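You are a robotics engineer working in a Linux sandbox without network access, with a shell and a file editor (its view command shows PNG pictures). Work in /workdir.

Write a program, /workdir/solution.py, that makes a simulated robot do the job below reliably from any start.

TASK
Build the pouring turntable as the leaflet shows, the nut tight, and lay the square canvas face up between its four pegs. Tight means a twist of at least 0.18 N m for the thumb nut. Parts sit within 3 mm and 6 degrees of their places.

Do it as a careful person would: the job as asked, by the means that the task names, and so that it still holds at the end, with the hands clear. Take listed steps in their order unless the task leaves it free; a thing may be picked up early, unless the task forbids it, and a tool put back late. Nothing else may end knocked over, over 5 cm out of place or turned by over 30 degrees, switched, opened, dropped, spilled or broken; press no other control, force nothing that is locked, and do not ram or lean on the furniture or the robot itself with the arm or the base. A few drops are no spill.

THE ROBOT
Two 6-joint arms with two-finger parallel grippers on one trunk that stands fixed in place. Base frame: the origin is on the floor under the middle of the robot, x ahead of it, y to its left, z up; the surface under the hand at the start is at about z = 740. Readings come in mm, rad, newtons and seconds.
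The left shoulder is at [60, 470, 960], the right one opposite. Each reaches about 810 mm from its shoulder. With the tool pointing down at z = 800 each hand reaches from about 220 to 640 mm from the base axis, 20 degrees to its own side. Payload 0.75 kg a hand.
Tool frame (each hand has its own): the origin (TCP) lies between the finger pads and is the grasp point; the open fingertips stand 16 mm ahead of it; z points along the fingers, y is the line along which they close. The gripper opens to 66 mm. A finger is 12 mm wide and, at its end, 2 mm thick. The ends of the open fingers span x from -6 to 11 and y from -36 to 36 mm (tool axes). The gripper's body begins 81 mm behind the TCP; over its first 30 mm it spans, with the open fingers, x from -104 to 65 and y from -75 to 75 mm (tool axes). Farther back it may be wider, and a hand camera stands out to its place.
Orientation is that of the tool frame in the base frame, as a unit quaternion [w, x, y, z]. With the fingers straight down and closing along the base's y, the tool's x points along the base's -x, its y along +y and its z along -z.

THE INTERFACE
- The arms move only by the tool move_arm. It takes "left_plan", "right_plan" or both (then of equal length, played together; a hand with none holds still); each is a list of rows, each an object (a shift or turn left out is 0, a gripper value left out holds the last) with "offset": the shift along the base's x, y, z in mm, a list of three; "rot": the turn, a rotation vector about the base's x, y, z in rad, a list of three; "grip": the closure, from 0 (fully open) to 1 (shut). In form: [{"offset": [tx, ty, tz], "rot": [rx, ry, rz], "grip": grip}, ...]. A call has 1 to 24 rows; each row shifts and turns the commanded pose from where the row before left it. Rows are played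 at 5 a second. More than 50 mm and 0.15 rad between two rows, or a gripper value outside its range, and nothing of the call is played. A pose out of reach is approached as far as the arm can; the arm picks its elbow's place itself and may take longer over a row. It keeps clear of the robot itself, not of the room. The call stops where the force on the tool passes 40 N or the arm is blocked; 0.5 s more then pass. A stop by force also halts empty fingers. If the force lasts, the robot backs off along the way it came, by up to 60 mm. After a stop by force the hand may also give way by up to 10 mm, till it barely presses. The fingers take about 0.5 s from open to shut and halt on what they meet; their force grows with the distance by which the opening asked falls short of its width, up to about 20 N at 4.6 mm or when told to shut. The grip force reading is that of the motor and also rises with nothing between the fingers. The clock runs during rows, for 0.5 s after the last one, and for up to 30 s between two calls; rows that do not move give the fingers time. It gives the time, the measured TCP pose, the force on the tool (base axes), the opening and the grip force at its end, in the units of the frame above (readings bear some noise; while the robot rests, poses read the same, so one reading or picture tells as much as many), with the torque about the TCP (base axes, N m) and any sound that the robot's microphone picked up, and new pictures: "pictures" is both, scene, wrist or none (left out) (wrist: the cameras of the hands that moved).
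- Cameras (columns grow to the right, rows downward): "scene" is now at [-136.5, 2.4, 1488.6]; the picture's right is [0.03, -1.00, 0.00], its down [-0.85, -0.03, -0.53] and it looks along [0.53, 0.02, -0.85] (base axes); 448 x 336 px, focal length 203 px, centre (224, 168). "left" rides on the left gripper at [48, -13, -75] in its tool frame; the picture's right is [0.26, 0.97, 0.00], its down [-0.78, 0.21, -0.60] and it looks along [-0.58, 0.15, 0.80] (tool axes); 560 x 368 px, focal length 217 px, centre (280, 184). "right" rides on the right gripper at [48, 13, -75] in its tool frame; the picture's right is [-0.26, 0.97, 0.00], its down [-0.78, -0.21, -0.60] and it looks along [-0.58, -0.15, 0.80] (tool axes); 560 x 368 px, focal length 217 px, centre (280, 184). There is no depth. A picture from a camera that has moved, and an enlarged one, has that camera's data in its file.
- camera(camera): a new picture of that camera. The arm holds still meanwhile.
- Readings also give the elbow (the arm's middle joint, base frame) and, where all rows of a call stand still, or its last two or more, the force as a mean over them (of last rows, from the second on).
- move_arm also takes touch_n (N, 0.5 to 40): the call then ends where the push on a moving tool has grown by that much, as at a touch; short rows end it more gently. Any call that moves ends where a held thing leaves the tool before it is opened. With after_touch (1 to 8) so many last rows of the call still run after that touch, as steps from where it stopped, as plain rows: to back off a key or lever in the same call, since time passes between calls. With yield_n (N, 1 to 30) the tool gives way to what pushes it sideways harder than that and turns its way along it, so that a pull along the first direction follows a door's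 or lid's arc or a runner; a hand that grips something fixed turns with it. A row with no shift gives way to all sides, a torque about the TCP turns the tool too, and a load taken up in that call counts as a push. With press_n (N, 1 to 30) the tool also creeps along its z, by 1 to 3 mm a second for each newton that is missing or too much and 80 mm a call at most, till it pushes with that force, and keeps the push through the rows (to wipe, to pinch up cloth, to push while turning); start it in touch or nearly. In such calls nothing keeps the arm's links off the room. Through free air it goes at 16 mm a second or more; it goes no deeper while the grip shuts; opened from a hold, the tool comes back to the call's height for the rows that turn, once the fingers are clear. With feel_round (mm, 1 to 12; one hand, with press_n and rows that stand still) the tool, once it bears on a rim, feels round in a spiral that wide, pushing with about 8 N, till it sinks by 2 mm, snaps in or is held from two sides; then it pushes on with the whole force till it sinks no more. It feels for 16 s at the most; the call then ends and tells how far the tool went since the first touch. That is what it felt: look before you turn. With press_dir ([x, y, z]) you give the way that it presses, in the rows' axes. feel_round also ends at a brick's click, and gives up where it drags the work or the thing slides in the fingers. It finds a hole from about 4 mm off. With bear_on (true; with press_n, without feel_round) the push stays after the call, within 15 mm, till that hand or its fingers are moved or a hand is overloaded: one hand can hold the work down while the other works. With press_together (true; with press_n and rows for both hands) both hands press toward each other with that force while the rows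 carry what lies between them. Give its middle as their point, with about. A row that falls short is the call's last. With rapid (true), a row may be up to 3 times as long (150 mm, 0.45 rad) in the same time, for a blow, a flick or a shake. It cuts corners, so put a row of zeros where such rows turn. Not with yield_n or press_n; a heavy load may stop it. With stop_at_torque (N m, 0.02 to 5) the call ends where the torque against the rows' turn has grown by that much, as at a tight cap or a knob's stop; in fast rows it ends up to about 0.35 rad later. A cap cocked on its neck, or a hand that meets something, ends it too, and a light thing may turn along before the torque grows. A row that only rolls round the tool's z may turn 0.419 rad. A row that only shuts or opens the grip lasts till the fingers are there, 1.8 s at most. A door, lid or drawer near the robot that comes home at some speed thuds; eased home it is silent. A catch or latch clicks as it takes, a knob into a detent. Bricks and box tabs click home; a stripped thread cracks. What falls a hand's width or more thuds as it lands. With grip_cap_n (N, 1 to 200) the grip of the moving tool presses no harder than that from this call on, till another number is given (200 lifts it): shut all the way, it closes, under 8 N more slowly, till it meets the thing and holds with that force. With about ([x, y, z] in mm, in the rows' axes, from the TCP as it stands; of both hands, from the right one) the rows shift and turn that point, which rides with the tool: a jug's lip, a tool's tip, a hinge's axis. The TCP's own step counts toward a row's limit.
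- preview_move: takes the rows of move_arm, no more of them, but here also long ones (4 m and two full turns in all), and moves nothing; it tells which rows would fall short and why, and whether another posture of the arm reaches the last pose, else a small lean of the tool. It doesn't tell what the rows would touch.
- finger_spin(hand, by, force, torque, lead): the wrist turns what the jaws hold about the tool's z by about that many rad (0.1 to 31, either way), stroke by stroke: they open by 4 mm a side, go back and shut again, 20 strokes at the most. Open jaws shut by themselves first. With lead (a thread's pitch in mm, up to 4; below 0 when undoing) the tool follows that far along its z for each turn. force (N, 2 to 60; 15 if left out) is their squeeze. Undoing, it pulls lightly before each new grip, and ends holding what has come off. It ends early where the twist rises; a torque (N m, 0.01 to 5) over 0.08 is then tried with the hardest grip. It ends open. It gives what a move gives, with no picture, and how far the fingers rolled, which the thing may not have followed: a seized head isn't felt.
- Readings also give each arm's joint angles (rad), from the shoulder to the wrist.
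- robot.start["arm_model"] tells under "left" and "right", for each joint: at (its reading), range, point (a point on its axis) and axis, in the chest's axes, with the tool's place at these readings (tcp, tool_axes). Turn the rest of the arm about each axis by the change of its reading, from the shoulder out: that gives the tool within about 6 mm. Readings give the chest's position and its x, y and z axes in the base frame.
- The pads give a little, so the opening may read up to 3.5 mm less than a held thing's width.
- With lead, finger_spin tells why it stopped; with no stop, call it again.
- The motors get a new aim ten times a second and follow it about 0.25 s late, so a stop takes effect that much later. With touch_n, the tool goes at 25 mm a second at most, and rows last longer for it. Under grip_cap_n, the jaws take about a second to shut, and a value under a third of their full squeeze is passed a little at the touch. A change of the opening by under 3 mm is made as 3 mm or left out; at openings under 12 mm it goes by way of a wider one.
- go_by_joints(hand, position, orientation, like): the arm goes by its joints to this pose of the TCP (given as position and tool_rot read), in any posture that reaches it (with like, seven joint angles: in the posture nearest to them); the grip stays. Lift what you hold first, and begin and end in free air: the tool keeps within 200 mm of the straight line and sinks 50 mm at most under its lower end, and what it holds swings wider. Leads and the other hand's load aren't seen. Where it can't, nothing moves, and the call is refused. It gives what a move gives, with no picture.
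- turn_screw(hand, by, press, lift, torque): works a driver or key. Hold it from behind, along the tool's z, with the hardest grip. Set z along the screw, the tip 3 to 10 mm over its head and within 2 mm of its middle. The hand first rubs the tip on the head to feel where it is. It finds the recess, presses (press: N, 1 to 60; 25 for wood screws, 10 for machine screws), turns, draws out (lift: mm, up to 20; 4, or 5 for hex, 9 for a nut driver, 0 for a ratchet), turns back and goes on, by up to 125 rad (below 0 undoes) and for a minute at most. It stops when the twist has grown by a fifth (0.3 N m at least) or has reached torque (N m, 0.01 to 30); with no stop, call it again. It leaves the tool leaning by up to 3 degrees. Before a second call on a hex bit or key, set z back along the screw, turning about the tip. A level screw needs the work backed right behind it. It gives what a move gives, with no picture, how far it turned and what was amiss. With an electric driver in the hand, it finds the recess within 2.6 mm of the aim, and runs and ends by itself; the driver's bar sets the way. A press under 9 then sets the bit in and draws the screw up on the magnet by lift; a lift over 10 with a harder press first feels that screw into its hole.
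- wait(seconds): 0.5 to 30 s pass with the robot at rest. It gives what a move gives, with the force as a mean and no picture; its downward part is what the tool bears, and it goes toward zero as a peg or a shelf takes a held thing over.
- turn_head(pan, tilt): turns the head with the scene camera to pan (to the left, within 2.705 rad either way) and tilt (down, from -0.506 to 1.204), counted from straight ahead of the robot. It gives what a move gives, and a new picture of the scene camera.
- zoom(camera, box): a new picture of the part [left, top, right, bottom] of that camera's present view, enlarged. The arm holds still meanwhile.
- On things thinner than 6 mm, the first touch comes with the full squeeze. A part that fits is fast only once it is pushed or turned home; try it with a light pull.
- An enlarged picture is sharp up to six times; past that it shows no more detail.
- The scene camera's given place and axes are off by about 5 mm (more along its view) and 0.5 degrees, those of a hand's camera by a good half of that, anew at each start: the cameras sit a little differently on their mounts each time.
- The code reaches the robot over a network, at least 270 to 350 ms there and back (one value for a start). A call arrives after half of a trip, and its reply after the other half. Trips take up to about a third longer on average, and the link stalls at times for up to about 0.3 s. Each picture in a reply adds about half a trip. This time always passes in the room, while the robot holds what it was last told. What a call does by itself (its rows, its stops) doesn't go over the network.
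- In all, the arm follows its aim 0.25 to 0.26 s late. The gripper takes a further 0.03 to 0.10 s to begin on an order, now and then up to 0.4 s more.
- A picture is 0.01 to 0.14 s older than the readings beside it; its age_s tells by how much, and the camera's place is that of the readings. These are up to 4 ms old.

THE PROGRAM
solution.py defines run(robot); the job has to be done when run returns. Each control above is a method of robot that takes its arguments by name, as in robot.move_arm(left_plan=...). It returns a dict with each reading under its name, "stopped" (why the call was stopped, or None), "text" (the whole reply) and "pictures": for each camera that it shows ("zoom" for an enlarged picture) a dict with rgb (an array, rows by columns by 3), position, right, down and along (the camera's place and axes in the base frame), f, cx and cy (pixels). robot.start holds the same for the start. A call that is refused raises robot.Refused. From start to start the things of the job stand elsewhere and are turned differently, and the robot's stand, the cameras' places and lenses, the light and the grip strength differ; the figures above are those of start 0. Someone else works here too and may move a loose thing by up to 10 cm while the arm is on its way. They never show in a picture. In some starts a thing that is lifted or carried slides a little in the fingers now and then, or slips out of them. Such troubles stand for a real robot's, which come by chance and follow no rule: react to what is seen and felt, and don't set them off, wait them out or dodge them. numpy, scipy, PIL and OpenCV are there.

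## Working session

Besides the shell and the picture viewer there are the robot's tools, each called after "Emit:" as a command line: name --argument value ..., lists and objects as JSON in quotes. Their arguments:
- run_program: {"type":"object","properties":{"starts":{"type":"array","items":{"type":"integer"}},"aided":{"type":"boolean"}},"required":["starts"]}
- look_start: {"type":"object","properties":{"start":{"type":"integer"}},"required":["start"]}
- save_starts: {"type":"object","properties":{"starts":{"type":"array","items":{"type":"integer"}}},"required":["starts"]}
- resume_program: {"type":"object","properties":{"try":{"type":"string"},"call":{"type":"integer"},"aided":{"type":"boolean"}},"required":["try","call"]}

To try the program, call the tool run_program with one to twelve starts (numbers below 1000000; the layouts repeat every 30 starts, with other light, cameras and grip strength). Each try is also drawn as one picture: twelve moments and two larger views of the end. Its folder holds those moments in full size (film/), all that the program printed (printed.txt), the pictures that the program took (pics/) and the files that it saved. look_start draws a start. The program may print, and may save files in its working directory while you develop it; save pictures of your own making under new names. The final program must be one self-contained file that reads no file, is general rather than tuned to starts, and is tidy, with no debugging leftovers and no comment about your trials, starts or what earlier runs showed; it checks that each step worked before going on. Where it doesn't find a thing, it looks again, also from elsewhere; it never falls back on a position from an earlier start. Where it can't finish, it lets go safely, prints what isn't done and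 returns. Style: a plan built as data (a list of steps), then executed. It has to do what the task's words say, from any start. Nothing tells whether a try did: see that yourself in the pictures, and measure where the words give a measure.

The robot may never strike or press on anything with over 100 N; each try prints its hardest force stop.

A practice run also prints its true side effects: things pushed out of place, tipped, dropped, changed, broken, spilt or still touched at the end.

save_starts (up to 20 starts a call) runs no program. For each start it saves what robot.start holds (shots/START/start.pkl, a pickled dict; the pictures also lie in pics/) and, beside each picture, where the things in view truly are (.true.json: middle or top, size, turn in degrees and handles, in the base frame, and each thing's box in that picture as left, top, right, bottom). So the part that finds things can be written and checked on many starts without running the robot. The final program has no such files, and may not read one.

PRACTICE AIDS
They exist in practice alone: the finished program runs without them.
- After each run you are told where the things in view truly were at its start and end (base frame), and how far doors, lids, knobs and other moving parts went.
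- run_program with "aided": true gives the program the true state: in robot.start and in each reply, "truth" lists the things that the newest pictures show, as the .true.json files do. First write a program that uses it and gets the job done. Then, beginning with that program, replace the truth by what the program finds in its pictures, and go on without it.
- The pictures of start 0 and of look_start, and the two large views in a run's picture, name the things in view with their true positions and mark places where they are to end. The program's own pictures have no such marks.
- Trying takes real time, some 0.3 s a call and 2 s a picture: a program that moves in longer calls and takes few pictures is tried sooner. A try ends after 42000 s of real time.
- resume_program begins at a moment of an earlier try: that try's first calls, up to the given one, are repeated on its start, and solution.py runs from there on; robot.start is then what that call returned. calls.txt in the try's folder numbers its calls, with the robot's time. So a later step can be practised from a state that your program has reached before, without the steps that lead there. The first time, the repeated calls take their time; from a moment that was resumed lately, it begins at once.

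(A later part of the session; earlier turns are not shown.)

```bash
cd /workdir && cat src/85_skills.py src/90_plan.py
```

```text
# ---------------------------------------------------------------- working

NUT_TORQUE, NUT_LEAD = 0.27, 1.25       # N m; mm a turn
STROKES, STROKE = 16, 2.6               # how many at the most; how far the wrist rolls to either side
UPRIGHT = (0,)


class Builder:
    """The robot's skills at this bench."""

    def __init__(self, robot):
        self.robot, self.bench = robot, Bench(robot)
        self.world = self.bench.world

    # ------------------------------------------------------------ checking

    def see(self, hand, *things, close_up=False):
        """Looks at things, twice if need be, and fails if one is not where it should be.

        A part of the turntable may be hidden, so long as another part is made out.
        """
        for holder in self.bench.hands:
            if holder.held in things:
                self.check_grip(holder)
                self.world.loosen(holder.held, [0.3, 0, 0.3, 0.003, 0.01, 0.003], inverse(holder.held.local) @ pose(t=PAD))
        wanted = list(dict.fromkeys(one for thing in things for one in (thing.root, thing)))
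        for zoomed in (close_up, not close_up):
            matches = self.bench.look(hand, *wanted, close_up=zoomed)
            made_out = {thing.root for thing, match in matches.items() if match}
            lost = [thing for thing in things
                    if not (matches[thing] or matches[thing].seen < 0.4 and thing.root in made_out)]
            if not lost:
                return matches
        for thing in lost:
            if thing.parent is None or (thing.name == "peg" and thing.root is not thing):
                self.bench.forget(thing)
        raise Trouble(f"the {lost[0].name} is not where it should be")

    @staticmethod
    def grips(hand):
        return -5 < hand.arm.gap - GRIPS[hand.held.name].width < 2

    def check_grip(self, hand):
        if not self.grips(hand):
            raise Trouble(f"the {hand.held.name} is not in the fingers")

    def watch(self, things, distance, hands):
        """Brings the best of these hands to where its camera sees the things."""
        hand, where = plan_view(self.bench, hands, things, distance)
        self.bench.make_way(hand)
        self.bench.travel(hand, where, hand.OPEN)
        return hand

    def find_in_seat(self, name, seat):
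        """After a mishap: how high a part that was lost, or was let go there, stands in its seat; else None."""
        suspects = [thing for thing in self.bench.all(name) if not thing.known or apart(thing.pose, seat.pose) < 10]
        thing = max(suspects, key=lambda thing: thing.known, default=None)
        if thing is None or any(hand.held for hand in self.bench.hands):
            return None
        spread = [0.3, 0.3, 2.5, 0.01, 0.01, 0.05 * bool(thing.shape.period)]
        guesses = [seat.place @ shift(z=z) @ turn_z(yaw) for z in np.arange(0, seat.depth + 2, 5)
                   for yaw in (np.arange(0, thing.shape.period, 0.1) if thing.shape.period else [0])]
        self.world.put(thing, seat.base, guesses[0], spread)
        try:
            hand = self.watch([thing], 110 + thing.shape.radius, self.bench.hands)
        finally:
            self.bench.forget(thing)
        self.see(hand, seat.base)
        scores = []
        for guess in guesses:
            self.world.put(thing, seat.base, guess, spread)
            match = self.world.fit(self.bench.view, thing, spread, commit=False)
            scores.append(match.score * bool(match))
        dlog('   in seat?', name, round(max(scores), 2))
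        if max(scores) < 0.5:
            self.bench.forget(thing)
            return None
        self.world.put(thing, seat.base, guesses[np.argmax(scores)], spread)
        self.world.fit(self.bench.view, thing, spread)
        return seat.miss(thing)[2]

    # ------------------------------------------------------------ taking and putting

    def approach(self, hand, thing, hold, gap):
        """Brings the open hand down to a hold on a thing, by sight."""
        goal = lambda height: shift(z=height) @ thing.pose @ hold
        self.bench.make_way(hand)
        self.bench.travel(hand, goal(40), gap)
        self.see(hand, thing)
        hand.hover(goal(32))
        hand.go(goal(11))
        hand.hover(goal(8))
        self.see(hand, thing)
        left = hand.settle(goal(0))
        if math.hypot(*left[:2]) > 3 or left[2] < -2.5:
            raise Trouble(f"the {hand.side} hand does not get to the {thing.name}")

    def slip_in(self, hand, thing, hold, gap):
        """Brings the open hand to a hold on a thing from the side, by sight."""
        goal = lambda distance: backed_off(thing.pose @ hold, distance)
        self.bench.travel(hand, shift(z=25) @ goal(55), gap)
        self.see(hand, thing)
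        hand.go(goal(48))
        hand.hover(goal(42))
        self.see(hand, thing)
        hand.go(goal(4))
        hand.hover(goal(0))

    def pick(self, move):
        hand, thing = move.hand, move.thing
        self.approach(hand, thing, move.hold, GRIPS[thing.name].opening)
        off = apply(inverse(hand.tool.pose), apply(thing.pose @ move.hold, PAD)) - PAD
        self.grasp(move, shift(off[0], 0, off[2]), [0.8, 0.25, 0.6, 0.01, 0.03, 0.01])

    def grasp(self, move, off, spread):
        """Shuts the fingers on a thing and lifts it."""
        hand, thing = move.hand, move.thing
        hand.set_gap(0)
        hand.held, hand.hold = thing, move.hold
        if not self.grips(hand):
            hand.set_gap(max(hand.arm.gap + 10, GRIPS[thing.name].opening))
            hand.held = None
            raise Trouble(f"the {thing.name} is not between the fingers")
        self.world.put(thing, hand.tool, off @ inverse(move.hold), spread, move.hold @ pose(t=PAD))
        hand.rise(35)
        self.check_grip(hand)

    def aim(self, hand, seat):
        """Gives the tool's pose, as a function of the height at which the held thing is over its seat."""
        thing = hand.held
        cost, turn = plan_put(hand, thing, inverse(thing.local), seat)
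        if math.isinf(cost):
            raise Trouble(f"the {thing.name} cannot be put down as it is held")
        return lambda height: shift(z=height) @ seat.pose @ turn @ inverse(thing.local)

    def lower(self, hand, seat, glide):
        """Lowers the held thing into its seat step by step; False if it meets something on the way.

        glide is the upward force that the arm's friction shows on a free way down.
        """
        offset = lambda: seat.pose[:3, 3] - hand.held.pose[:3, 3]
        heights = [-offset()[2]]
        dlog('   lower', round(glide))
        while heights[-1] > seat.drop + 0.6:
            inside = heights[-1] < seat.depth - 4
            hand.trim(offset() * (0.3 if inside else 0.8), min(heights[-1] - seat.drop + 0.5, 5 if inside else 2.5))
            heights.append(-offset()[2])
            LOG[-1] += f' | {heights[-1]:.1f} e{np.linalg.norm(offset()[:2]):.1f} F{hand.arm.force[2]:.0f}'
            stuck = lambda steps, progress: len(heights) > steps and heights[-1 - steps] - heights[-1] < progress
            if hand.arm.force[2] > glide + (2 if stuck(1, 0.3) else 4.5) or stuck(5, 2):
                return heights[-1] < seat.home
        return True

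    def insert(self, hand, seat, tries=4):
        """Carries the held thing to its seat and lowers it in."""
        thing, goal = hand.held, self.aim(hand, seat)
        both = [thing] if seat.base is None else [seat.base, thing]
        self.bench.make_way(hand)
        self.bench.travel(hand, goal(seat.depth + 30))
        for again in range(tries):
            if again:
                hand.rise(seat.depth + 30 - seat.miss(thing)[2])
            self.see(hand, *both, close_up=True)
            hand.go(goal(seat.depth + 12))
            glide = max(hand.arm.force[2], 1.0)
            hand.hover(goal(seat.depth + 10))
            self.see(hand, *both, close_up=True)
            hand.settle(goal(seat.depth + 3), 0.6)
            went_in = self.lower(hand, seat, glide)
            if not went_in and seat.base is not None:
                hand.feel_in()
                dlog('   felt', seat.miss(thing))
                went_in = self.lower(hand, seat, glide)
            self.bench.let_spin(0.02)
            if went_in:
                self.see(hand, *both)
                miss = seat.miss(thing)
                dlog('   miss', miss)
                if miss[2] < seat.home + 0.5 and math.hypot(*miss[:2]) < 3:
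                    return
        raise Trouble(f"the {thing.name} does not go into its place")

    def seat_in(self, thing, seat):
        """Takes a thing to be right in its seat, turned as it is."""
        keyed = bool(thing.shape.period)
        turn = turn_z(keyed * heading(inverse(seat.pose) @ thing.pose))
        if seat.base is None:
            self.world.put(thing, None, shift(*seat.miss(thing)[:2] @ seat.place[:2, :2].T) @ seat.place @ turn,
                           [3, 3, 0.3, 0.003, 0.003, 0.03 * keyed])
        else:
            self.world.put(thing, seat.base, seat.place @ turn, [0.2, 0.2, 2, 0.004, 0.004, 0.02 * keyed])

    def let_go(self, hand, seat):
        thing = hand.held
        hand.arm.relax()
        hand.set_gap(GRIPS[thing.name].opening)
        hand.held = None
        self.seat_in(thing, seat)

    def check_seated(self, hand, thing, seat):
        match = self.see(hand, thing, close_up=thing.name == "washer")[thing]
        dlog('   proud', seat.miss(thing))
        if seat.miss(thing)[2] > 2 or match.score < (0.55 if thing.name == "washer" else 0.33):
            raise Trouble(f"the {thing.name} is not right down")
        if seat.base is not None:
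            self.world.pin(thing, 2, seat.place[2, 3], 0.15)

    def put(self, hand, seat):
        """Puts the held thing into its seat, and checks from above that it lies there."""
        thing = hand.held
        self.insert(hand, seat)
        self.let_go(hand, seat)
        hand.rise(seat.depth + 18)
        try:
            self.check_seated(hand, thing, seat)
        except Trouble:
            if seat.base is None:
                raise
            self.check_seated(self.press_down(thing, seat), thing, seat)

    def press_down(self, thing, seat):
        """Pushes down a part that hangs in its seat, with a fingertip on either side of its middle; gives the hand."""
        dlog('press down')
        self.seat_in(thing, seat)
        room, gap = Room(self.world), 16
        hold = tool_pose((0, 0, seat.depth + thing.shape.face[2] + 8))
        _, turn, hand = min((easiest(hand, room, hand.cloud(gap), seat.pose, ALL_ROUND, hold) + (hand,)
                             for hand in self.bench.hands), key=lambda plan: plan[0])
        self.approach(hand, seat.base, seat.place @ turn @ hold, gap)
        hand.feel_in()
        self.bench.let_spin(0.05)
        hand.rise(seat.depth + 25)
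        hand.set_gap(40)
        return hand

    def take(self, name, seat, leans=LEANS):
        """Takes up a loose thing of this name so that it can go into its seat; gives the hand."""
        for hand in self.bench.hands:
            if hand.held:
                return hand
        for _ in range(3):
            loose = [thing for thing in self.bench.all(name) if thing.known and thing.parent is None]
            if not loose:
                raise Trouble(f"no {name} is to be found")
            moves = [move for thing in loose if (move := plan_move(self.bench, thing, thing.pose, seat, leans))]
            if moves:
                move = min(moves, key=lambda move: move.cost)
                dlog('move', name, move.hand.side, round(move.cost, 2), 'lean', round(math.pi - tilt(move.hold), 2))
                self.pick(move)
                return move.hand
            if loose[0].shape.period and loose[0].pose[0, 3] < 280:
                self.drag_out(loose[0], seat)
            elif not self.relay(loose[0], seat, leans):
                break
        raise Trouble(f"the {name} cannot be brought to its place")

    def drag_out(self, arm, seat):
        """Draws a cross arm that lies too near the robot to be gripped out onto the table."""
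        hand, hold, way = plan_drag(self.bench, arm, seat)
        dlog('drag', hand.side, way)
        self.approach(hand, arm, shift(z=3) @ hold, 0)
        start = hand.tool.pose
        hand.nudge((0, 0, -4))
        hand.go(pose(t=way) @ hand.tool.pose, speed=5, press_n=3, press_dir=[0, 0, -1])
        hand.arm.relax()
        arm.local = pose(t=(hand.tool.pose[:3, 3] - start[:3, 3]) * (1, 1, 0)) @ arm.local
        self.world.loosen(arm, [4, 4, 0, 0, 0, 0.15])
        hand.rise(45)
        self.see(hand, arm)

    def relay(self, thing, seat, leans):
        """Sets a thing down where it can be gripped anew for its seat."""
        for stop in free_seats(self.bench, thing, seat.pose)[:40:2]:
            move = plan_move(self.bench, thing, stop.pose, seat, leans) and plan_move(self.bench, thing, thing.pose, stop)
            if move:
                dlog('relay', move.hand.side, stop.pose[:2, 3])
                self.pick(move)
                self.put(move.hand, stop)
                return True
        return False

    # ------------------------------------------------------------ the steps' skills

    def find_parts(self):
        self.bench.survey()
        if not self.bench["foot"].known:
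            raise Trouble("no foot is to be found")

    def mount(self, name, seat):
        height = self.find_in_seat(name, seat)
        if height is not None:
            thing = self.bench.occupant(name, seat)
            if height < 2 and (not thing.shape.period or seat.twist(thing) < 0.07):
                return
            self.world.hand_over(thing, None)
        self.put(self.take(name, seat), seat)

    def slide_foot(self):
        """Slides the foot by its hub to where both hands can work on it."""
        foot, hub = self.bench["foot"], self.bench["hub"]
        for _ in range(3):
            shove = plan_shove(self.bench)
            if shove is None:
                return
            hand, hold, way = shove
            dlog('shove', hand.side, way)
            self.approach(hand, hub, hold, GRIPS["hub"].opening)
            start = hand.tool.pose
            try:
                hand.set_gap(0)
                hand.go(pose(t=way * (1 + 20 / np.linalg.norm(way))) @ start, speed=8)
            finally:
                hand.arm.relax()
                hand.set_gap(hand.OPEN)
                foot.local = pose(t=(hand.tool.pose[:3, 3] - start[:3, 3]) * (1, 1, 0)) @ foot.local
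                self.world.loosen(foot, [4, 4, 0, 0, 0, 0])
            hand.rise(45)
            self.see(hand, foot, hub)

    def screw_on(self, name, seat):
        """Sets the nut on the stud and screws it tight, while the other hand keeps the turntable still."""
        nut, opening = self.bench[name], GRIPS[name].opening
        if self.find_in_seat(name, seat) is None:
            hand = self.take(name, seat, UPRIGHT)
            self.insert(hand, Seat(seat.base, seat.place @ shift(z=seat.depth - 1), depth=3, home=2.8, drop=-1), tries=1)
        else:
            move = plan_move(self.bench, nut, nut.pose, seat, UPRIGHT)
            if move is None:
                raise Trouble("the nut is out of reach")
            hand = move.hand
            self.approach(hand, nut, move.hold, opening)
        hand.gripper.makes_way = False
        helper = self.bench.other(hand)
        arm, hold = plan_brace(self.bench, helper)
        self.slip_in(helper, arm, hold, BRACE_GAP)
        helper.set_gap(GRIPS[arm.name].width + 8)
        self.spin_tight(hand, nut, seat)
        hand.gripper.makes_way = True
        hand.rise(30)
        helper.arm.relax()
        helper.set_gap(BRACE_GAP)
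        helper.withdraw()
        self.bench.park(helper)
        self.check_seated(hand, nut, seat)

    def spin_tight(self, hand, nut, seat):
        """Turns the nut stroke by stroke, till two strokes in a row meet the full twist."""
        stops, height = 0, seat.miss(nut)[2]
        (_, hold), = holds(nut, UPRIGHT)
        for _ in range(STROKES):
            hand.set_gap(0)
            if hand.arm.gap < GRIPS["nut"].width - 5:
                raise Trouble("the nut is not between the fingers")
            start = hand.arm.q[5]
            stopped = hand.roll(STROKE, -NUT_LEAD, stop_at_torque=NUT_TORQUE)
            dlog('   stroke', round(hand.arm.q[5] - start, 2), stopped, 'T', hand.arm.torque, 'F', hand.arm.force, 'gap', hand.arm.gap, 'tool', seat.miss(hand.tool))
            height = max(0, height - NUT_LEAD * (hand.arm.q[5] - start) / (2 * math.pi))
            stops = stops + 1 if stopped else 0
            hand.arm.relax()
            hand.set_gap(GRIPS["nut"].opening)
            hand.held = None
            self.world.put(nut, seat.base, seat.place @ shift(z=height), [0.2, 0.2, 1.0, 0.005, 0.005, 0])
            self.bench.let_spin(0.05)
            if stops == 2:
                return
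            hand.roll(max(-STROKE, hand.arm.q[5] - 1.5) if stopped else -STROKE)
            self.see(hand, nut, close_up=True)
            height = seat.miss(nut)[2]
            dlog('   nut', seat.miss(nut), tr('nut', 'hub', 'blue arm'), 'tool', seat.miss(hand.tool))
            goal = pose(t=nut.pose[:3, 3]) @ turn_z(heading(hand.tool.pose @ inverse(hold))) @ hold
            hand.hover(goal, 1.5)
            hand.settle(goal, 0.6)
        raise Trouble("the nut does not get tight")

    def take_canvas(self, seat):
        """Slips a hand over the canvas's edge and lifts it, with the other hand ready to watch its seat."""
        canvas = self.bench["canvas"]
        move, start = plan_canvas_move(self.bench, seat)
        hand = move.hand
        dlog('canvas', hand.side, round(move.cost, 2), start[:3, 3], start[:3, 2])
        self.slip_in(hand, canvas, start, hand.OPEN)
        self.grasp(move, np.eye(4), [3, 0.5, 4, 0.04, 0.06, 0.04])
        return hand

    def lay_canvas(self, name, seat):
        """Lowers the canvas between the pegs, as seen by both hands' cameras, and draws the hand out from under it."""
        canvas, pegs = self.bench[name], self.bench.all("peg")
        hand = next((hand for hand in self.bench.hands if hand.held), None) or plan_canvas_move(self.bench, seat)[0].hand
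        watcher = self.watch(pegs, 250, [self.bench.other(hand)])
        watcher.gripper.makes_way = False
        self.see(watcher, seat.base, *pegs, close_up=True)
        if not hand.held:
            hand = self.take_canvas(seat)
        goal = self.aim(hand, seat)
        self.bench.travel(hand, goal(seat.depth + 25))
        for height in (seat.depth + 20, seat.depth + 6, seat.depth + 4, 8, 2):
            self.see(watcher, seat.base, canvas, close_up=True)
            self.see(hand, seat.base, canvas)
            dlog('   canvas', seat.miss(canvas), round(tilt(canvas.pose), 3), round(seat.twist(canvas), 3), hand.arm.force, tr('canvas'))
            hand.hover(goal(height), 1.5)
        hand.nudge((0, 0, -3))
        self.see(watcher, seat.base, canvas, close_up=True)
        dlog('   canvas', seat.miss(canvas), round(tilt(canvas.pose), 3), round(seat.twist(canvas), 3), hand.arm.force, tr('canvas'))
        self.let_go(hand, seat)
        self.world.loosen(canvas, [1, 1, 0, 0.01, 0.01, 0.02])
        hand.go(backed_off(hand.tool.pose, 50))
        self.bench.park(hand)
        self.check_seated(watcher, canvas, seat)
        dlog('   canvas', seat.miss(canvas), round(tilt(canvas.pose), 3), round(seat.twist(canvas), 3), tr('canvas'))
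        watcher.gripper.makes_way = True
        self.bench.park(watcher)

    # ------------------------------------------------------------ after a mishap

    def set_down(self, hand):
        """Puts whatever a hand holds on the bare table, or the canvas on its stand, by touch."""
        thing = hand.held
        self.world.put(thing, hand.tool, inverse(hand.hold), np.zeros(6))
        stops = [Seat(None, self.bench.stand.pose @ shift(z=40), turns=QUARTER_TURNS)] if thing.name == "canvas" else \
            free_seats(self.bench, thing, hand.tool.pose)
        stop = next((stop for stop in stops if plan_put(hand, thing, inverse(thing.local), stop)[0] < BARELY), None)
        if stop is None:
            raise Trouble(f"there is no place to put the {thing.name} down")
        goal = self.aim(hand, stop)
        self.bench.travel(hand, goal(70))
        hand.go(goal(20 + 0.3 * thing.shape.radius))
        self.lower(hand, stop, max(hand.arm.force[2], 1.0))
        self.let_go(hand, stop)
        hand.withdraw()
        self.bench.forget(thing)

    def on_thread(self, thing):
        """Whether this is the nut, so near the stud that lifting it might lift the hub too."""
        x, y, z = apply(inverse(self.bench["hub"].pose), thing.pose[:3, 3])
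        return thing.name == "nut" and math.hypot(x, y) < 4 and z < SHAPES["hub"].height + 3.5

    def clear_hands(self, empty):
        """Takes both hands out of the work; with empty, they put down what they hold."""
        for hand in self.bench.hands:
            hand.arm.relax()
            if hand.held and (hand.arm.gap < 3 or self.on_thread(hand.held)):
                self.bench.forget(hand.held)
                hand.held = None
            if not hand.held and hand.squeezing and hand.arm.gap >= 3:
                hand.set_gap(hand.arm.gap + 15)
            hand.withdraw()
            hand.gripper.makes_way = True
        for hand in self.bench.hands:
            if hand.held and (empty or not self.grips(hand)):
                self.bench.make_way(hand)
                self.set_down(hand)
        for hand in self.bench.hands:
            self.bench.park(hand)


# ---------------------------------------------------------------- the job

@dataclass
class Step:
    """One step of the job; if it places a part, with the part that bears it and its seat there."""
    what: str
    skill: object
    part: str = ""
    base: str = ""
    seat: Seat = None

    def seat_on(self, bench):
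        return replace(self.seat, base=bench[self.base])

    def carry_out(self, builder):
        self.skill(builder, *((self.part, self.seat_on(builder.bench)) if self.part else ()))

    def holds(self, bench):
        return not self.part or bench.occupant(self.part, self.seat_on(bench)) is not None


PLAN = [
    Step("find the parts", Builder.find_parts),
    Step("put the thrust bearing on the spindle", Builder.mount, "bearing", "foot",
         Seat(None, shift(z=30), depth=32, home=25)),
    Step("put the hub on the spindle", Builder.mount, "hub", "foot",
         Seat(None, shift(z=41), depth=21, home=14)),
    Step("slide the foot within reach of both hands", Builder.slide_foot),
    Step("put the blue arm on the stud", Builder.mount, "blue arm", "hub",
         Seat(None, shift(z=28) @ turn_z(0.45), depth=23, home=14, turns=QUARTER_TURNS)),
    Step("put the pink arm across it", Builder.mount, "pink arm", "blue arm",
         Seat(None, turn_z(math.pi / 2), depth=16, home=8.5, drop=6, turns=HALF_TURNS)),
    Step("put the washer on the stud", Builder.mount, "washer", "hub",
         Seat(None, shift(z=42), depth=9, home=11, drop=6)),
    Step("screw the thumb nut tight", Builder.screw_on, "nut", "hub",
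         Seat(None, shift(z=44), depth=7)),
    *[Step(f"put a peg into the {which} hole of the {arm}", Builder.mount, "peg", arm,
           Seat(None, shift(x, 0, 2), depth=12, home=6))
      for arm in ("blue arm", "pink arm") for which, x in (("first", -HOLE_REACH), ("second", HOLE_REACH))],
    Step("lay the canvas between the pegs", Builder.lay_canvas, "canvas", "blue arm",
         Seat(None, shift(z=26), depth=14, turns=QUARTER_TURNS)),
]
TRIES = 6       # for each step


def run(robot):
    builder, mishaps = Builder(robot), (Trouble, robot.Refused)
    finished, failures, unsure = set(), [0] * len(PLAN), False
    while pending := [n for n, step in enumerate(PLAN) if n not in finished or not step.holds(builder.bench)]:
        n = pending[0]
        if failures[n] == TRIES:
            with contextlib.suppress(*mishaps):
                builder.clear_hands(empty=True)
            print("Not done:", "; ".join(PLAN[n].what for n in pending))
            return
        try:
            if unsure:
                dlog('== recover')
                builder.clear_hands(empty=failures[n] > 1)
                builder.find_parts()
                unsure = False
            dlog('==', PLAN[n].what, PLAN[n].part)
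            finished.discard(n)
            PLAN[n].carry_out(builder)
            finished.add(n)
        except mishaps as mishap:
            dlog('!! TROUBLE', mishap)
            print(f"Trying to {PLAN[n].what}: {mishap}.")
            failures[n] += 1
            unsure = True
    print("The turntable is built and the canvas lies on it.")
```

```bash
cd /workdir && sed -n 218,250p src/50_world.py; cat dev/lg.sh; cat dev/rec.py | head -80; cat dev/main.py; ls runs | tail -5
```

```text
            if len(parts) < 3:
                return
            pixels, normals, motion, rows = map(np.concatenate, zip(*parts))
            P = self.covariance
            if ((rows @ P) * rows).sum(1).mean() < 4 ** 2:
                return
            change, step = self.sweep(view, pixels, normals, motion, rows, P)
            information = rows.T @ rows / len(rows) / (0.7 * step) ** 2
            self.restore(self.snapshot(), change)
            P = np.linalg.solve(np.eye(len(P)) + P @ information, P)
            self.covariance = (P + P.T) / 2

    def fit(self, view, thing, search=None, commit=True):
        """Fits the thing's edges to a picture and, if they fit, learns from it.

        search is the spread of the search in the thing's axes, if not that of the filter.
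        """
        points, tangents, seen = self.outline(view, thing)
        if len(points) < 12 or (seen < 0.15 and thing.parent is None):
            return Match()
        eye = apply(inverse(thing.pose), view.camera.pose[:3, 3])
        pixel = np.linalg.norm(eye) / view.focal
        size = min(thing.shape.radius, 40)
        slack = np.diag([0.05 ** 2 + (0.15 * pixel) ** 2] * 3 + [(0.1 / size) ** 2 + (0.3 * pixel / size) ** 2] * 3)
        slack[:3, :3] += np.outer(eye, eye) * ((0.02 ** 2 + (0.15 * pixel) ** 2) / size ** 2)
        slack += np.diag(np.square(view.camera.SLACK))
        before, P = self.snapshot(), self.covariance
        change, own = np.zeros(len(P)), np.zeros(6)
        H = self.relative(thing, view.camera)
        doubt = H @ P @ H.T + slack if search is None else np.diag(np.square(search))
        spreads, sweeps = [2.5, 1.8, 1.3, 1.0, 1.0], 3
        while spreads:
            M = inverse(view.camera.pose) @ thing.pose @ from_twist(own)
#!/bin/bash
# lg.sh run [from-pattern] [width]
sed -n "/${2:-== put the thrust}/,\$p" /workdir/runs/$1/log.txt | grep -v "^  File\|^     *[~^]\|^    [a-zA-Z]\|Traceback" | sed 's/stopped in row //; s/; the commanded pose is now the measured one//; s/, or is held from two sides//' | cut -c1-${3:-230}

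# ---- development recorder
import pickle as _pickle, time as _time
np.set_printoptions(linewidth=200,suppress=True,precision=2)
LOG=[]
def dlog(*a): LOG.append(' '.join(str(x) for x in a))
NAMES={'spindle foot':'foot','square blank canvas':'canvas','blue cross arm':'blue arm','pink cross arm':'pink arm','peg block':'peg block','washer board':'washer board','turntable hub':'hub','thrust bearing':'bearing','canvas peg':'peg','steel washer':'washer','thumb nut':'nut','canvas stand block':'stand'}
class Rec:
    def __init__(s,robot):
        s._r=robot; s.start=robot.start; s.Refused=robot.Refused; s.log=[('start',{},robot.start)]; s.truth=[]; s.pics=0
        global REC; REC=s
    def __getattr__(s,name):
        def f(**kw):
            r=getattr(s._r,name)(**kw)
            if r.get('pictures'): s.truth=r.get('truth') or []; s.pics+=1
            s.log.append((name,kw,{k:(v if k!='pictures' else {c:{a:b for a,b in p.items() if a!='rgb'} for c,p in v.items()}) for k,v in r.items()}))
            if r.get('stopped'): dlog(f'#{len(s.log)-1} STOPPED',r['stopped'])
            return r
        return f
    def save(s):
        _pickle.dump(s.log,open('log.pkl','wb'));open('log.txt','w').write('\n'.join(LOG)+'\n')
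def _err(th):
    tr=REC.truth
    if isinstance(tr,dict): tr=tr.get('things',[])
    c=apply(th.pose,[0,0,th.shape.height/2])
    d=[c-np.array(t['centre']) for t in tr if NAMES.get(t['name'])==th.name]
    if not d: return ''
    return '(%.1f,%.1f,%.1f)'%tuple(min(d,key=np.linalg.norm))
_study=Bench.study
def study(self,view,wanted=()):
    m=_study(self,view,wanted)
    dlog(f'#{len(REC.log)-1} pic{REC.pics} {view.camera.name}:',', '.join(f"{'*' if t in wanted else ''}{t.name}{'' if x else '!'} {x.score:.2f}/{x.surprise:.1f}{_err(t) if t in wanted or t.name=='foot' else ''}" for t,x in m.items() if t in wanted or (x.seen and (not x or x.surprise>3 or t.name=='foot'))))
    if OVERLAY: overlay(self.world,view,f'ov{REC.pics:03d}.jpg')
    return m
Bench.study=study
_discover=Bench.discover
def discover(self,views,thing):
    _discover(self,views,thing)
    dlog('  discover',thing.name,thing.pose[:3,3].round() if thing.known else None,_err(thing) if thing.known else '')
Bench.discover=discover
OVERLAY=True
def overlay(w,view,file):
    im=view.rgb.astype(np.uint8).copy()
    for t in w.things:
        if not t.known or not t.shape.edges: continue
        P,T,seen=w.outline(view,t)
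        if len(P)<2: continue
        u,n,_,_=w.linearise(view,inverse(view.camera.pose)@t.pose,P,T);d,ww=view.nearest_edges(u,n,1.2)
        for a,b in zip(u,ww): cv2.circle(im,(int(round(a[0])),int(round(a[1]))),0,(0,255,0) if b>.25 else (255,0,0),-1)
    cv2.imwrite(file,im[...,::-1],[cv2.IMWRITE_JPEG_QUALITY,95,cv2.IMWRITE_JPEG_SAMPLING_FACTOR,cv2.IMWRITE_JPEG_SAMPLING_FACTOR_444])

def tr(*names):
    t=REC.truth
    if isinstance(t,dict): t=t.get('things',[])
    return ' '.join(f"{NAMES.get(x['name'])}:{np.round(x['centre'],1)} y{x['yaw']:.0f} t{x.get('tilt',0)}" for x in t if NAMES.get(x['name']) in names)
_run=run
BRACE=True
def run(robot):
    import traceback
    robot=Rec(robot);t0=_time.process_time()
    try: _run(robot)
    except Exception as e:
        dlog(traceback.format_exc());print('CRASH',repr(e))
    finally: print('cpu %.0f'%(_time.process_time()-t0));robot.save()
032_start3
033_start3
033_start4
034_start3
034_start4
```

```bash
cd /workdir && dev/lg.sh 034_start3 "== put a peg" 260 | head -90
```

```text
== put a peg into the first hole of the blue arm peg
move peg right 1.72 lean 0.45
#542 pic71 right: *peg 0.69/0.6(-7.2,4.1,0.0)
#546 pic72 right: *peg 0.56/0.7(-7.2,4.0,-0.0)
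#552 pic73 right: *foot! 0.00/0.0(-7.0,4.4,0.8), *blue arm 0.76/1.3(-6.0,4.5,0.5), *peg 0.68/0.8(-5.8,4.9,0.9)
#554 pic74 right: *foot! 0.00/0.0(-7.0,4.4,0.8), *blue arm 0.75/0.7(-6.0,4.4,0.5), *peg 0.72/0.3(-6.6,4.6,0.5)
   lower 1 | 12.8 e0.5 F2 | 9.1 e1.7 F1 | 7.9 e0.3 F4 | 6.3 e1.6 F4 | 4.3 e3.2 F7
#568 pic75 right: *foot! 0.00/0.0(-7.0,4.4,0.6), *blue arm 0.69/3.8(-7.8,3.4,-0.7), *peg 0.74/0.5(-6.3,4.4,1.3)
   miss [-1.63 -0.58  5.79]
#573 pic76 right: *foot! 0.00/0.0(-7.0,4.5,0.6), *peg 0.55/4.2(-3.7,5.1,-3.0)
   proud [ 0.01 -0.12  6.09]
press down
#578 pic77 left: pink arm! 0.00/0.0, peg! 0.32/0.9, peg! 0.23/1.3, *foot 0.55/0.5(-7.1,4.4,0.7), *blue arm 0.66/2.1(-6.0,4.5,0.4)
#583 pic78 left: peg! 0.26/1.0, *foot 0.52/0.5(-7.1,4.4,0.7), *blue arm 0.62/1.6(-5.9,4.6,0.4)
#591 STOPPED 1 (left hand): it sank and bears again
#595 pic79 left: peg! 0.12/0.5, *foot 0.44/0.5(-7.2,4.5,0.7), *peg 0.40/2.3(-5.2,5.4,-3.8)
   proud [0.15 0.   0.9 ]
== put a peg into the second hole of the blue arm peg
move peg right 0.57 lean 0.0
#599 pic80 right: *peg! 0.13/0.5(-7.1,-50.1,0.0)
#600 pic81 right: *peg! 0.05/0.6(-7.1,-50.1,-0.0)
!! TROUBLE the peg is not where it should be
== recover
#609 pic85 scene: 
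#609 pic85 scene: foot 0.65/1.3(-7.2,4.3,0.7)
#609 pic85 scene: 
  merit 0.75
  discover peg [ 501. -273.  740.] (-6.7,4.6,-0.0)
== put a peg into the second hole of the blue arm peg
move peg right 0.01 lean 0.0
#611 pic86 right: *peg 0.74/0.8(-6.8,5.5,-0.0)
#615 pic87 right: *peg 0.69/1.0(-6.7,5.5,-0.0)
#622 pic88 right: *foot 0.53/0.5(-7.3,4.2,0.6), *blue arm 0.80/1.8(-6.8,4.4,0.2), *peg 0.55/1.4(-6.0,4.2,0.6)
#624 pic89 right: *foot 0.51/0.5(-7.3,4.2,0.6), *blue arm 0.77/1.3(-6.9,4.4,0.2), *peg 0.55/0.3(-6.3,4.1,0.6)
   lower 2 | 12.8 e0.4 F3 | 10.4 e0.6 F4 | 8.9 e0.5 F5 | 6.3 e1.2 F5 | 3.5 e1.5 F7
#636 pic90 right: *foot 0.53/0.8(-7.2,4.3,0.5), *blue arm 0.67/2.5(-5.9,4.3,-0.8), *peg 0.62/0.6(-6.4,4.2,1.2)
   miss [0.88 0.06 4.4 ]
#640 pic91 right: *foot 0.52/0.6(-7.2,4.3,0.5), *peg 0.38/1.1(-9.3,3.9,-7.3)
   proud [-0.04 -0.04  0.51]
== put a peg into the first hole of the pink arm peg
move peg right 1.51 lean 0.3
#642 pic92 right: foot 0.51/0.8(-7.3,4.5,0.6), *peg 0.69/1.0(-7.5,4.8,-0.0)
#646 pic93 right: foot 0.60/0.9(-7.3,4.5,0.6), *peg 0.73/0.8(-7.5,4.8,-0.0)
#653 pic94 right: nut 0.54/3.8, peg! 0.26/1.3, *foot! 0.00/0.0(-7.3,4.5,0.6), *pink arm 0.71/1.8(-7.9,4.7,0.4), *peg 0.69/1.2(-7.1,4.9,0.2)
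#656 pic95 right: peg! 0.29/1.4, *foot! 0.00/0.0(-7.3,4.5,0.7), *pink arm 0.70/1.2(-7.9,4.7,0.4), *peg 0.65/0.6(-7.4,4.3,0.4)
   lower 1 | 14.1 e0.7 F2 | 10.6 e0.5 F2 | 10.4 e0.2 F2 | 9.8 e0.9 F4 | 7.7 e0.9 F3 | 5.9 e1.7 F5 | 2.9 e1.9 F6
#669 pic96 right: nut! 0.15/1.0, peg! 0.27/1.6, *foot! 0.00/0.0(-7.3,4.4,0.6), *pink arm 0.59/2.6(-7.0,2.8,-0.7), *peg 0.76/0.6(-8.3,4.4,0.1)
   miss [-1.36  1.94  3.42]
#674 pic97 right: blue arm 0.75/3.8, peg! 0.27/0.6, *foot! 0.00/0.0(-7.2,4.3,0.6), *peg 0.60/4.2(-7.3,6.9,-2.7)
   proud [0.08 0.   4.21]
press down
#678 pic98 left: *foot 0.63/0.3(-7.3,4.1,0.6), *pink arm 0.62/0.5(-7.9,4.1,0.3)
#682 pic99 left: *foot 0.62/0.5(-7.3,4.1,0.6), *pink arm 0.55/0.5(-7.8,4.0,0.3)
#690 pic100 left: *foot 0.64/0.3(-8.4,4.0,0.6), *peg 0.65/3.4(-7.9,4.9,-1.1)
   proud [ 0.1  -0.1   1.18]
== put a peg into the second hole of the pink arm peg
move peg right 0.64 lean 0.0
#693 pic101 right: *peg 0.67/0.2(-6.7,4.6,-0.2)
#697 pic102 right: *peg 0.62/0.9(-6.8,4.5,-0.2)
#707 pic103 right: *foot 0.48/0.7(-8.5,4.0,0.6), *pink arm 0.73/1.5(-8.1,4.1,0.3), *peg 0.66/1.0(-7.5,4.1,0.3)
#709 pic104 right: *foot 0.49/0.7(-8.4,4.0,0.6), *pink arm 0.71/1.3(-8.1,4.0,0.3), *peg 0.63/0.4(-6.8,4.5,-0.1)
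   lower 1 | 12.7 e0.2 F3 | 11.0 e0.3 F3 | 9.6 e0.6 F4 | 7.6 e0.6 F4 | 5.8 e1.3 F8
#722 pic105 right: *foot 0.49/0.8(-8.2,4.3,0.6), *pink arm 0.53/1.3(-7.7,5.3,-0.7), *peg 0.69/0.5(-7.4,5.4,0.3)
   miss [0.62 0.73 5.62]
#727 pic106 right: *foot 0.55/0.8(-8.3,4.5,0.6), *peg 0.40/1.2(-6.5,3.4,-9.1)
   proud [-0.07  0.    0.45]
== lay the canvas between the pegs canvas
#731 pic107 right: *foot 0.55/0.7(-8.3,4.5,0.6), *blue arm 0.76/2.2(-6.8,4.9,0.3), *peg 0.67/4.5(-7.8,3.1,-7.4), *peg 0.75/2.5(-9.5,4.2,-1.9), *peg 0.74/3.8(-5.1,4.6,-9.2), *peg 0.75/2.8(-6.2,6.5,-4.8)
canvas left 2.51 [38.  68.  18.5] [-0.43 -0.77 -0.48]
#734 pic108 left: blue arm! 0.74/0.5, foot 0.50/0.4(-8.1,4.4,0.6), *canvas 0.92/1.6(-8.8,5.3,0.4)
#737 pic109 left: blue arm! 0.74/0.4, *canvas 0.91/1.1(-8.7,5.2,0.4)
!! TROUBLE the canvas is not between the fingers
== recover
#750 pic113 scene: 
#750 pic113 scene: foot 0.65/1.4(-7.6,4.3,0.6)
#750 pic113 scene: 
== lay the canvas between the pegs canvas
#753 pic114 right: *foot 0.66/0.9(-7.7,4.3,0.5), *blue arm 0.79/2.8(-6.5,4.7,0.2), *peg 0.77/3.4(-8.3,4.1,-7.6), *peg 0.74/2.2(-7.9,4.6,-2.1), *peg 0.69/3.5(-6.1,3.6,-8.9), *peg 0.76/3.1(-5.6,5.5,-4.6)
canvas left 2.89 [38.  68.  22.5] [-0.   -0.96 -0.3 ]
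#756 pic115 left: *canvas 0.91/1.5(-7.7,5.5,0.3)
#759 pic116 left: *canvas 0.89/1.2(-7.3,5.0,0.2)
#765 pic117 right: *foot! 0.00/0.0(-7.7,4.2,0.6), *blue arm 0.81/1.1(-6.6,4.7,0.3), *canvas 0.93/1.5(-6.9,4.3,-1.1)
#766 pic118 left: peg 0.39/4.7, nut 0.58/3.2, *foot 0.47/1.0(-7.8,4.4,0.6), *blue arm 0.62/0.8(-6.4,4.7,0.2), *canvas 0.85/2.2(-6.5,3.5,0.0)
   canvas [-1.57  3.33 37.35] 0.014 0.015 [ 2.6 -1.4  2.2] canvas:[347.   8. 881.] y-66 t1
#769 pic119 right: *foot! 0.00/0.0(-7.7,4.4,0.5), *blue arm 0.77/0.5(-6.4,4.7,0.2), *canvas 0.93/4.3(-6.1,3.7,1.0)
#770 pic120 left: peg! 0.32/2.1, *foot 0.47/1.3(-7.8,4.5,0.5), *blue arm 0.63/0.6(-6.4,4.8,0.2), *canvas 0.84/2.2(-5.2,3.8,0.5)
   canvas [-0.65 -1.61 32.78] 0.021 0.004 [ 2.2 -2.7 -8.8] canvas:[343.  12. 876.] y-67 t1
#772 pic121 right: *foot! 0.00/0.0(-7.8,4.4,0.5), *blue arm 0.74/0.8(-6.4,4.7,0.2), *canvas 0.93/3.2(-6.0,4.4,0.7)
#773 pic122 left: pink arm! 0.55/1.0, peg 0.67/4.4, nut! 0.31/0.6, *foot 0.45/1.5(-7.8,4.4,0.5), *blue arm! 0.63/1.4(-6.2,4.6,0.2), *canvas 0.84/1.5(-6.2,4.6,-0.4)
   canvas [-0.8  -2.64 18.87] 0.018 0.001 [-3.2  1.9  4.6] canvas:[344.  12. 863.] y-67 t1
```

```bash
cd /workdir && dev/lg.sh 034_start3 "== put a peg" 260 | sed -n 90,140p; echo ------; dev/lg.sh 034_start4 "== put a peg" 240 | grep -v "^#.*pic.*scene" | head -80
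```

```text
   canvas [-0.8  -2.64 18.87] 0.018 0.001 [-3.2  1.9  4.6] canvas:[344.  12. 863.] y-67 t1
#776 pic123 right: *foot! 0.00/0.0(-7.9,4.3,0.5), *blue arm 0.69/0.8(-6.3,4.6,0.2), *canvas 0.93/2.2(-6.1,4.2,0.2)
#777 pic124 left: nut! 0.28/0.6, *foot 0.43/1.5(-8.0,4.3,0.5), *blue arm! 0.55/1.4(-6.2,4.6,0.2), *canvas 0.86/2.0(-5.2,3.9,-0.2)
   canvas [-0.77  0.42 16.12] 0.025 0.003 [ 0.3  1.4 -7.3] canvas:[344.  10. 860.] y-67 t1
#780 pic125 right: peg! 0.33/0.7, *foot! 0.00/0.0(-7.9,4.2,0.5), *blue arm 0.67/1.0(-7.1,4.4,0.2), *canvas 0.94/2.4(-6.0,4.7,0.0)
#781 pic126 left: peg! 0.29/1.5, *foot 0.45/0.8(-8.0,4.3,0.5), *blue arm 0.51/1.3(-6.2,4.4,0.2), *canvas 0.85/1.9(-5.2,4.6,-0.5)
   canvas [0.21 0.35 8.84] 0.011 0.001 [-2.4  1.3  2.2] canvas:[343.   9. 853.] y-67 t1
#786 pic127 right: *foot! 0.00/0.0(-8.0,4.2,0.5), *blue arm 0.66/1.2(-7.0,4.3,0.2), *canvas 0.93/2.7(-6.3,4.1,-0.7)
   canvas [ 0.28 -0.1   5.65] 0.012 0.009 [-3.7  2.8  7.3] canvas:[344.  10. 850.] y-67 t2
#792 pic128 right: *foot! 0.00/0.0(-8.1,4.1,0.5), *canvas 0.93/3.0(-7.4,3.6,-2.1)
   proud [ 0.26 -0.55  4.17]
!! TROUBLE the canvas is not right down
== recover
#800 pic132 scene: canvas 0.77/3.4
#800 pic132 scene: foot 0.58/0.9(-7.9,4.5,0.5)
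#800 pic132 scene: 
== lay the canvas between the pegs canvas
#804 pic133 left: *foot! 0.00/0.0(-8.1,4.4,0.5), *blue arm 0.69/0.8(-7.0,4.7,0.2), *peg 0.63/2.3(-8.0,3.3,-6.9), *peg 0.69/1.8(-7.8,3.6,-1.3), *peg 0.37/0.4(-5.6,3.1,-9.0), *peg! 0.00/0.0(-6.7,5.3,-5.1)
canvas right 1.36 [-38.  -68.   20.5] [ 0.45  0.8  -0.39]
#807 pic134 right: *foot 0.43/1.4(-8.1,4.3,0.5), *canvas 0.85/2.6(-7.5,4.2,-0.6)
#810 pic135 right: blue arm! 0.62/0.2, *foot 0.49/1.2(-8.0,4.2,0.5), *canvas 0.83/1.5(-7.5,4.3,-0.4)
!! TROUBLE the canvas is not between the fingers
== recover
#825 pic139 scene: 
#825 pic139 scene: foot 0.55/0.8(-7.9,4.4,0.5)
#825 pic139 scene: 
== lay the canvas between the pegs canvas
!! TROUBLE row 3 steps farther than a row can; nothing moved
== recover
#831 pic143 scene: 
#831 pic143 scene: foot 0.56/0.8(-7.7,4.5,0.5)
#831 pic143 scene: 
== lay the canvas between the pegs canvas
!! TROUBLE row 3 steps farther than a row can; nothing moved
== recover
#837 pic147 scene: 
#837 pic147 scene: foot 0.55/0.7(-7.6,4.6,0.5)
#837 pic147 scene: 
== lay the canvas between the pegs canvas
!! TROUBLE row 3 steps farther than a row can; nothing moved
------
== put a peg into the first hole of the blue arm peg
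move peg right 1.14 lean 0.45
#633 pic101 right: *peg 0.70/1.6(-0.6,-3.0,0.1)
#636 pic102 right: *peg 0.63/0.5(-0.6,-2.8,0.1)
#645 pic103 right: *foot! 0.00/0.0(-0.1,-2.4,0.0), *blue arm 0.74/2.4(-0.0,-3.3,-0.2), *peg 0.64/1.3(-0.2,-2.1,0.5)
#648 pic104 right: *foot! 0.00/0.0(-0.1,-2.4,0.0), *blue arm 0.68/2.1(-0.0,-3.2,-0.3), *peg 0.68/0.3(0.2,-2.5,-0.2)
   lower 1 | 12.3 e2.3 F3 | 11.1 e1.9 F4 | 8.9 e0.2 F4 | 7.8 e0.7 F4 | 4.6 e1.0 F5 | 2.1 e1.7 F7
#661 pic105 right: *foot! 0.00/0.0(-0.0,-2.3,-0.0), *blue arm 0.44/2.7(-1.7,-3.0,-1.3), *peg 0.75/0.4(-0.4,-3.2,0.9)
   miss [-0.68 -1.36  3.08]
#666 pic106 right: pink arm! 0.27/1.3, blue arm! 0.12/0.5, *foot! 0.00/0.0(-0.0,-2.3,-0.1), *peg 0.62/3.8(1.2,-0.8,-2.0)
   proud [ 0.06 -0.    4.87]
press down
#670 pic107 left: *foot 0.61/1.1(-0.0,-2.3,-0.0), *blue arm 0.72/1.4(-0.1,-2.3,-0.3)
#673 pic108 left: *foot 0.59/0.6(-0.0,-2.2,-0.0), *blue arm 0.74/1.5(-0.1,-2.4,-0.3)
#684 pic109 left: *foot 0.51/0.9(-0.0,-2.2,-0.0), *peg 0.70/0.8(-0.1,-2.2,-0.1)
   proud [0.18 0.12 1.82]
== put a peg into the second hole of the blue arm peg
move peg right 0.65 lean 0.0
#687 pic110 right: foot 0.46/0.9(-0.1,-1.9,-0.0), *peg 0.71/0.5(-0.3,-2.4,-0.1)
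#691 pic111 right: *peg 0.53/0.8(-0.3,-2.5,-0.1)
#700 pic112 right: peg 0.73/3.1, *foot 0.48/0.8(-0.0,-1.8,-0.0), *blue arm 0.75/3.3(-0.0,-2.1,-0.3), *peg 0.51/1.8(0.6,-1.9,-0.9)
#702 pic113 right: *foot 0.48/1.0(0.1,-1.7,-0.0), *blue arm 0.77/2.9(0.1,-2.0,-0.3), *peg 0.55/0.6(0.6,-2.2,-0.1)
   lower 1 | 14.7 e0.5 F2 | 12.2 e0.4 F2 | 12.0 e0.1 F3 | 10.1 e0.8 F2 | 8.9 e1.1 F4 | 6.1 e0.2 F4 | 4.5 e1.4 F8
#717 pic114 right: *foot 0.42/1.0(0.1,-1.7,-0.1), *blue arm 0.69/1.8(1.0,-2.1,-1.3), *peg 0.59/0.5(0.7,-1.9,0.4)
   miss [-0.23 -0.55  4.83]
#722 pic115 right: pink arm 0.80/3.1, *foot 0.51/0.5(0.1,-1.7,-0.1), *peg! 0.22/0.5(-2.2,-3.9,-9.3)
#723 pic116 right: blue arm 0.73/4.4, hub! 0.28/0.7, *foot 0.45/0.4(0.2,-1.6,-0.1), *peg! 0.28/2.1(-1.7,-3.4,-8.7)
press down
#726 pic117 right: *foot 0.47/0.4(0.1,-1.4,-0.1), *blue arm 0.68/1.0(-0.5,-1.5,-0.3)
#732 pic118 right: *foot 0.45/0.3(0.1,-1.4,-0.1), *blue arm! 0.61/0.8(-0.5,-1.5,-0.3)
#744 pic119 right: *foot 0.44/0.3(0.2,-1.4,-0.1), *peg 0.40/1.4(-1.3,-2.5,-5.4)
   proud [-0.14  0.05  0.18]
== put a peg into the first hole of the pink arm peg
move peg right 1.85 lean 0.45
#747 pic120 right: *peg 0.68/1.0(-0.0,-1.6,-0.0)
#751 pic121 right: *peg 0.70/1.5(-0.1,-1.7,-0.1)
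#758 pic122 right: *foot! 0.00/0.0(-0.0,-1.5,-0.1), *pink arm 0.73/1.3(0.4,-1.7,-0.2), *peg 0.75/0.9(0.2,-1.7,-0.0)
#762 pic123 right: *foot! 0.00/0.0(-0.0,-1.5,-0.1), *pink arm 0.73/0.7(0.3,-1.8,-0.2), *peg 0.74/0.4(-0.6,-1.4,-0.5)
   lower 1 | 15.6 e1.0 F2 | 14.5 e0.3 F2 | 14.4 e0.1 F3 | 13.4 e0.6 F3 | 10.8 e0.2 F4 | 9.2 e0.7 F3 | 7.8 e1.2 F4 | 5.7 e0.8 F3 | 2.6 e1.2 F7
#777 pic124 right: *foot! 0.00/0.0(-0.0,-1.5,-0.1), *pink arm 0.69/0.8(0.3,-3.5,-1.2), *peg 0.76/0.5(0.2,-2.5,-0.1)
   miss [-1.12 -0.77  2.5 ]
#781 pic125 right: peg! 0.29/0.5, *foot 0.76/0.9(-0.1,-1.6,-0.1), *peg 0.76/4.1(-1.2,-1.2,-1.7)
   proud [0.19 0.   4.26]
press down
#786 pic126 left: *foot 0.58/0.5(-0.0,-1.6,-0.1), *pink arm 0.53/0.5(-0.8,-2.2,-0.2)
#790 pic127 left: *foot 0.56/0.7(-0.1,-1.6,-0.1), *pink arm 0.44/1.0(-0.9,-2.2,-0.2)
#799 pic128 left: *foot 0.59/0.6(-0.1,-1.6,-0.1), *peg 0.62/2.3(-0.6,-0.9,-1.6)
   proud [ 0.    0.   -0.82]
== put a peg into the second hole of the pink arm peg
move peg right 0.71 lean 0.0
#802 pic129 right: *peg 0.69/1.6(0.8,-0.7,-0.2)
#806 pic130 right: *peg 0.56/1.0(0.7,-0.8,-0.2)
#812 pic131 right: peg! 0.21/3.2, *foot 0.50/1.9(0.1,-1.4,-0.1), *pink arm 0.68/2.2(-0.6,-1.7,-0.2), *peg 0.52/0.6(-0.2,-1.9,-0.6)
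#814 pic132 right: peg! 0.14/0.6, *foot 0.53/1.4(0.1,-1.5,-0.1), *pink arm 0.72/1.7(-0.5,-1.7,-0.2), *peg 0.55/0.4(0.5,-1.0,-1.0)
   lower 2 | 10.9 e0.2 F2 | 9.4 e1.2 F4 | 9.1 e2.3 F5
#826 STOPPED 1 (right hand): it sank and bears again
   felt [1.   6.2  1.03]
   lower 2
#828 pic133 right: blue arm 0.62/3.3, *foot 0.56/1.0(0.2,-1.6,-0.1), *pink arm 0.60/2.8(-0.3,-1.1,-1.1), *peg 0.62/0.4(-0.3,-1.9,-0.6)
   miss [0.14 0.92 1.28]
#832 pic134 right: peg! 0.28/1.0, *foot 0.57/0.9(0.2,-1.4,-0.1), *peg 0.45/1.4(0.2,-3.7,-6.6)
   proud [-0.04 -0.03 -0.73]
== lay the canvas between the pegs canvas
#836 pic135 right: *foot 0.54/0.8(0.1,-1.4,-0.0), *blue arm 0.72/1.6(-0.7,-2.5,-0.2), *peg 0.64/2.7(-1.7,-2.3,-5.6), *peg 0.73/2.9(-0.1,-3.2,-5.5), *peg 0.73/2.2(0.5,-0.9,-0.7), *peg 0.78/1.1(0.6,-1.7,-1.1)
canvas left 3.74 [ 68.  -48.   18.5] [-0.88  0.   -0.48]
#839 pic136 left: *canvas 0.90/1.2(-0.5,-2.2,0.5)
#842 pic137 left: *canvas 0.88/1.6(-0.3,-2.2,0.5)
!! TROUBLE the canvas is not between the fingers
== recover
== lay the canvas between the pegs canvas
#859 pic142 right: *foot 0.64/0.8(0.4,-0.9,-0.0), *blue arm 0.80/1.9(-0.5,-2.0,-0.2), *peg 0.71/2.0(-1.4,-1.8,-5.3), *peg 0.70/1.6(0.4,-2.7,-5.4), *peg 0.76/2.3(0.7,-0.5,-0.8), *peg 0.77/0.8(0.9,-1.0,-1.3)
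canvas left 3.78 [ 68.  -48.   18.5] [-0.88  0.   -0.48]
#862 pic143 left: *canvas 0.90/2.7(0.6,-0.3,0.5)
#865 pic144 left: *canvas 0.89/2.0(0.7,-0.6,0.5)
!! TROUBLE the canvas is not between the fingers
== recover
== lay the canvas between the pegs canvas
#882 pic149 right: *foot 0.64/0.8(0.8,-1.1,0.0), *blue arm 0.79/2.4(-0.2,-2.0,-0.2), *peg 0.70/1.8(-1.2,-1.8,-5.1), *peg 0.70/1.5(0.7,-2.8,-5.4), *peg 0.81/1.9(1.0,-0.6,-0.8), *peg 0.77/0.3(1.2,-1.1,-1.4)
canvas left 3.78 [ 68.  -48.   18.5] [-0.88  0.   -0.48]
#885 pic150 left: *canvas 0.90/2.3(0.8,0.2,0.5)
```

```bash
cd /workdir && cat dev/mont.py dev/calls.py; ls runs/034_start3 | head -20; ls runs/034_start3/pics | tail -5; ls runs/034_start3/film
```

```text
import sys,glob
from PIL import Image, ImageDraw
def mont(files,out,cols=3,scale=1.0):
    ims=[Image.open(f).convert('RGB') for f in files]
    W=max(i.size[0] for i in ims);H=max(i.size[1] for i in ims)
    rows=(len(ims)+cols-1)//cols
    M=Image.new('RGB',(W*cols,H*rows))
    for i,im in enumerate(ims):
        ImageDraw.Draw(im).text((3,3),files[i].split('/')[-1][:-4],fill=(0,255,0))
        M.paste(im,((i%cols)*W,(i//cols)*H))
    if scale!=1: M=M.resize((int(M.size[0]*scale),int(M.size[1]*scale)),Image.LANCZOS)
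    M.save(out)
if __name__=='__main__':
    mont(sys.argv[4:],sys.argv[1],int(sys.argv[2]),float(sys.argv[3]))
import sys,pickle,numpy as np
exec(open('src/10_geometry.py').read());np.set_printoptions(linewidth=220,suppress=True,precision=1)
log=pickle.load(open(f'runs/{sys.argv[1]}/log.pkl','rb'));a,b=int(sys.argv[2]),int(sys.argv[3]);last={}
for i,(n,kw,r) in enumerate(log[:b+1]):
    for h in SIDES:
        if h+'_position' not in r: continue
        T=pose(from_quaternion(r[h+'_tool_rot']),r[h+'_position']);q=np.array(r[h+'_joint angles'])[[0,1,3,4,5,6]]
        if i>=a and h+'_plan' in kw:
            c=np.sum([np.r_[x.get('offset',[0]*3),x.get('rot',[0]*3)] for x in kw[h+'_plan']],0);s=step_between(last[h][0],T)
            print(i,h[0],len(kw[h+'_plan']),'cmd',c[:3],(c[3:]*1e3).round(),'got',s[:3],(s[3:]*1e3).round(),'dq',((q-last[h][1])*1e3).round(),'F',np.round(r[h+'_force']),'gap',r[h+'_finger_gap'],r['stopped'] or '')
        last[h]=T,q
    if i>=a and n!='move_arm': print(i,n,r.get('text','')[:int(sys.argv[4]) if len(sys.argv)>4 else 0])
print({h:last[h][1].round(2).tolist() for h in last})
calls.txt
film
film.png
log.pkl
log.txt
ov004.jpg
ov005.jpg
ov006.jpg
ov007.jpg
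ov008.jpg
ov009.jpg
ov010.jpg
ov011.jpg
ov012.jpg
ov013.jpg
ov014.jpg
ov015.jpg
ov016.jpg
ov017.jpg
ov018.jpg
897_zoom.png
898_zoom.json
898_zoom.png
899_zoom.json
899_zoom.png
00_0s.png
01_57s.png
02_114s.png
03_180s.png
04_275s.png
05_450s.png
06_683s.png
07_845s.png
08_1042s.png
09_1265s.png
10_1452s.png
11_1525s.png
```

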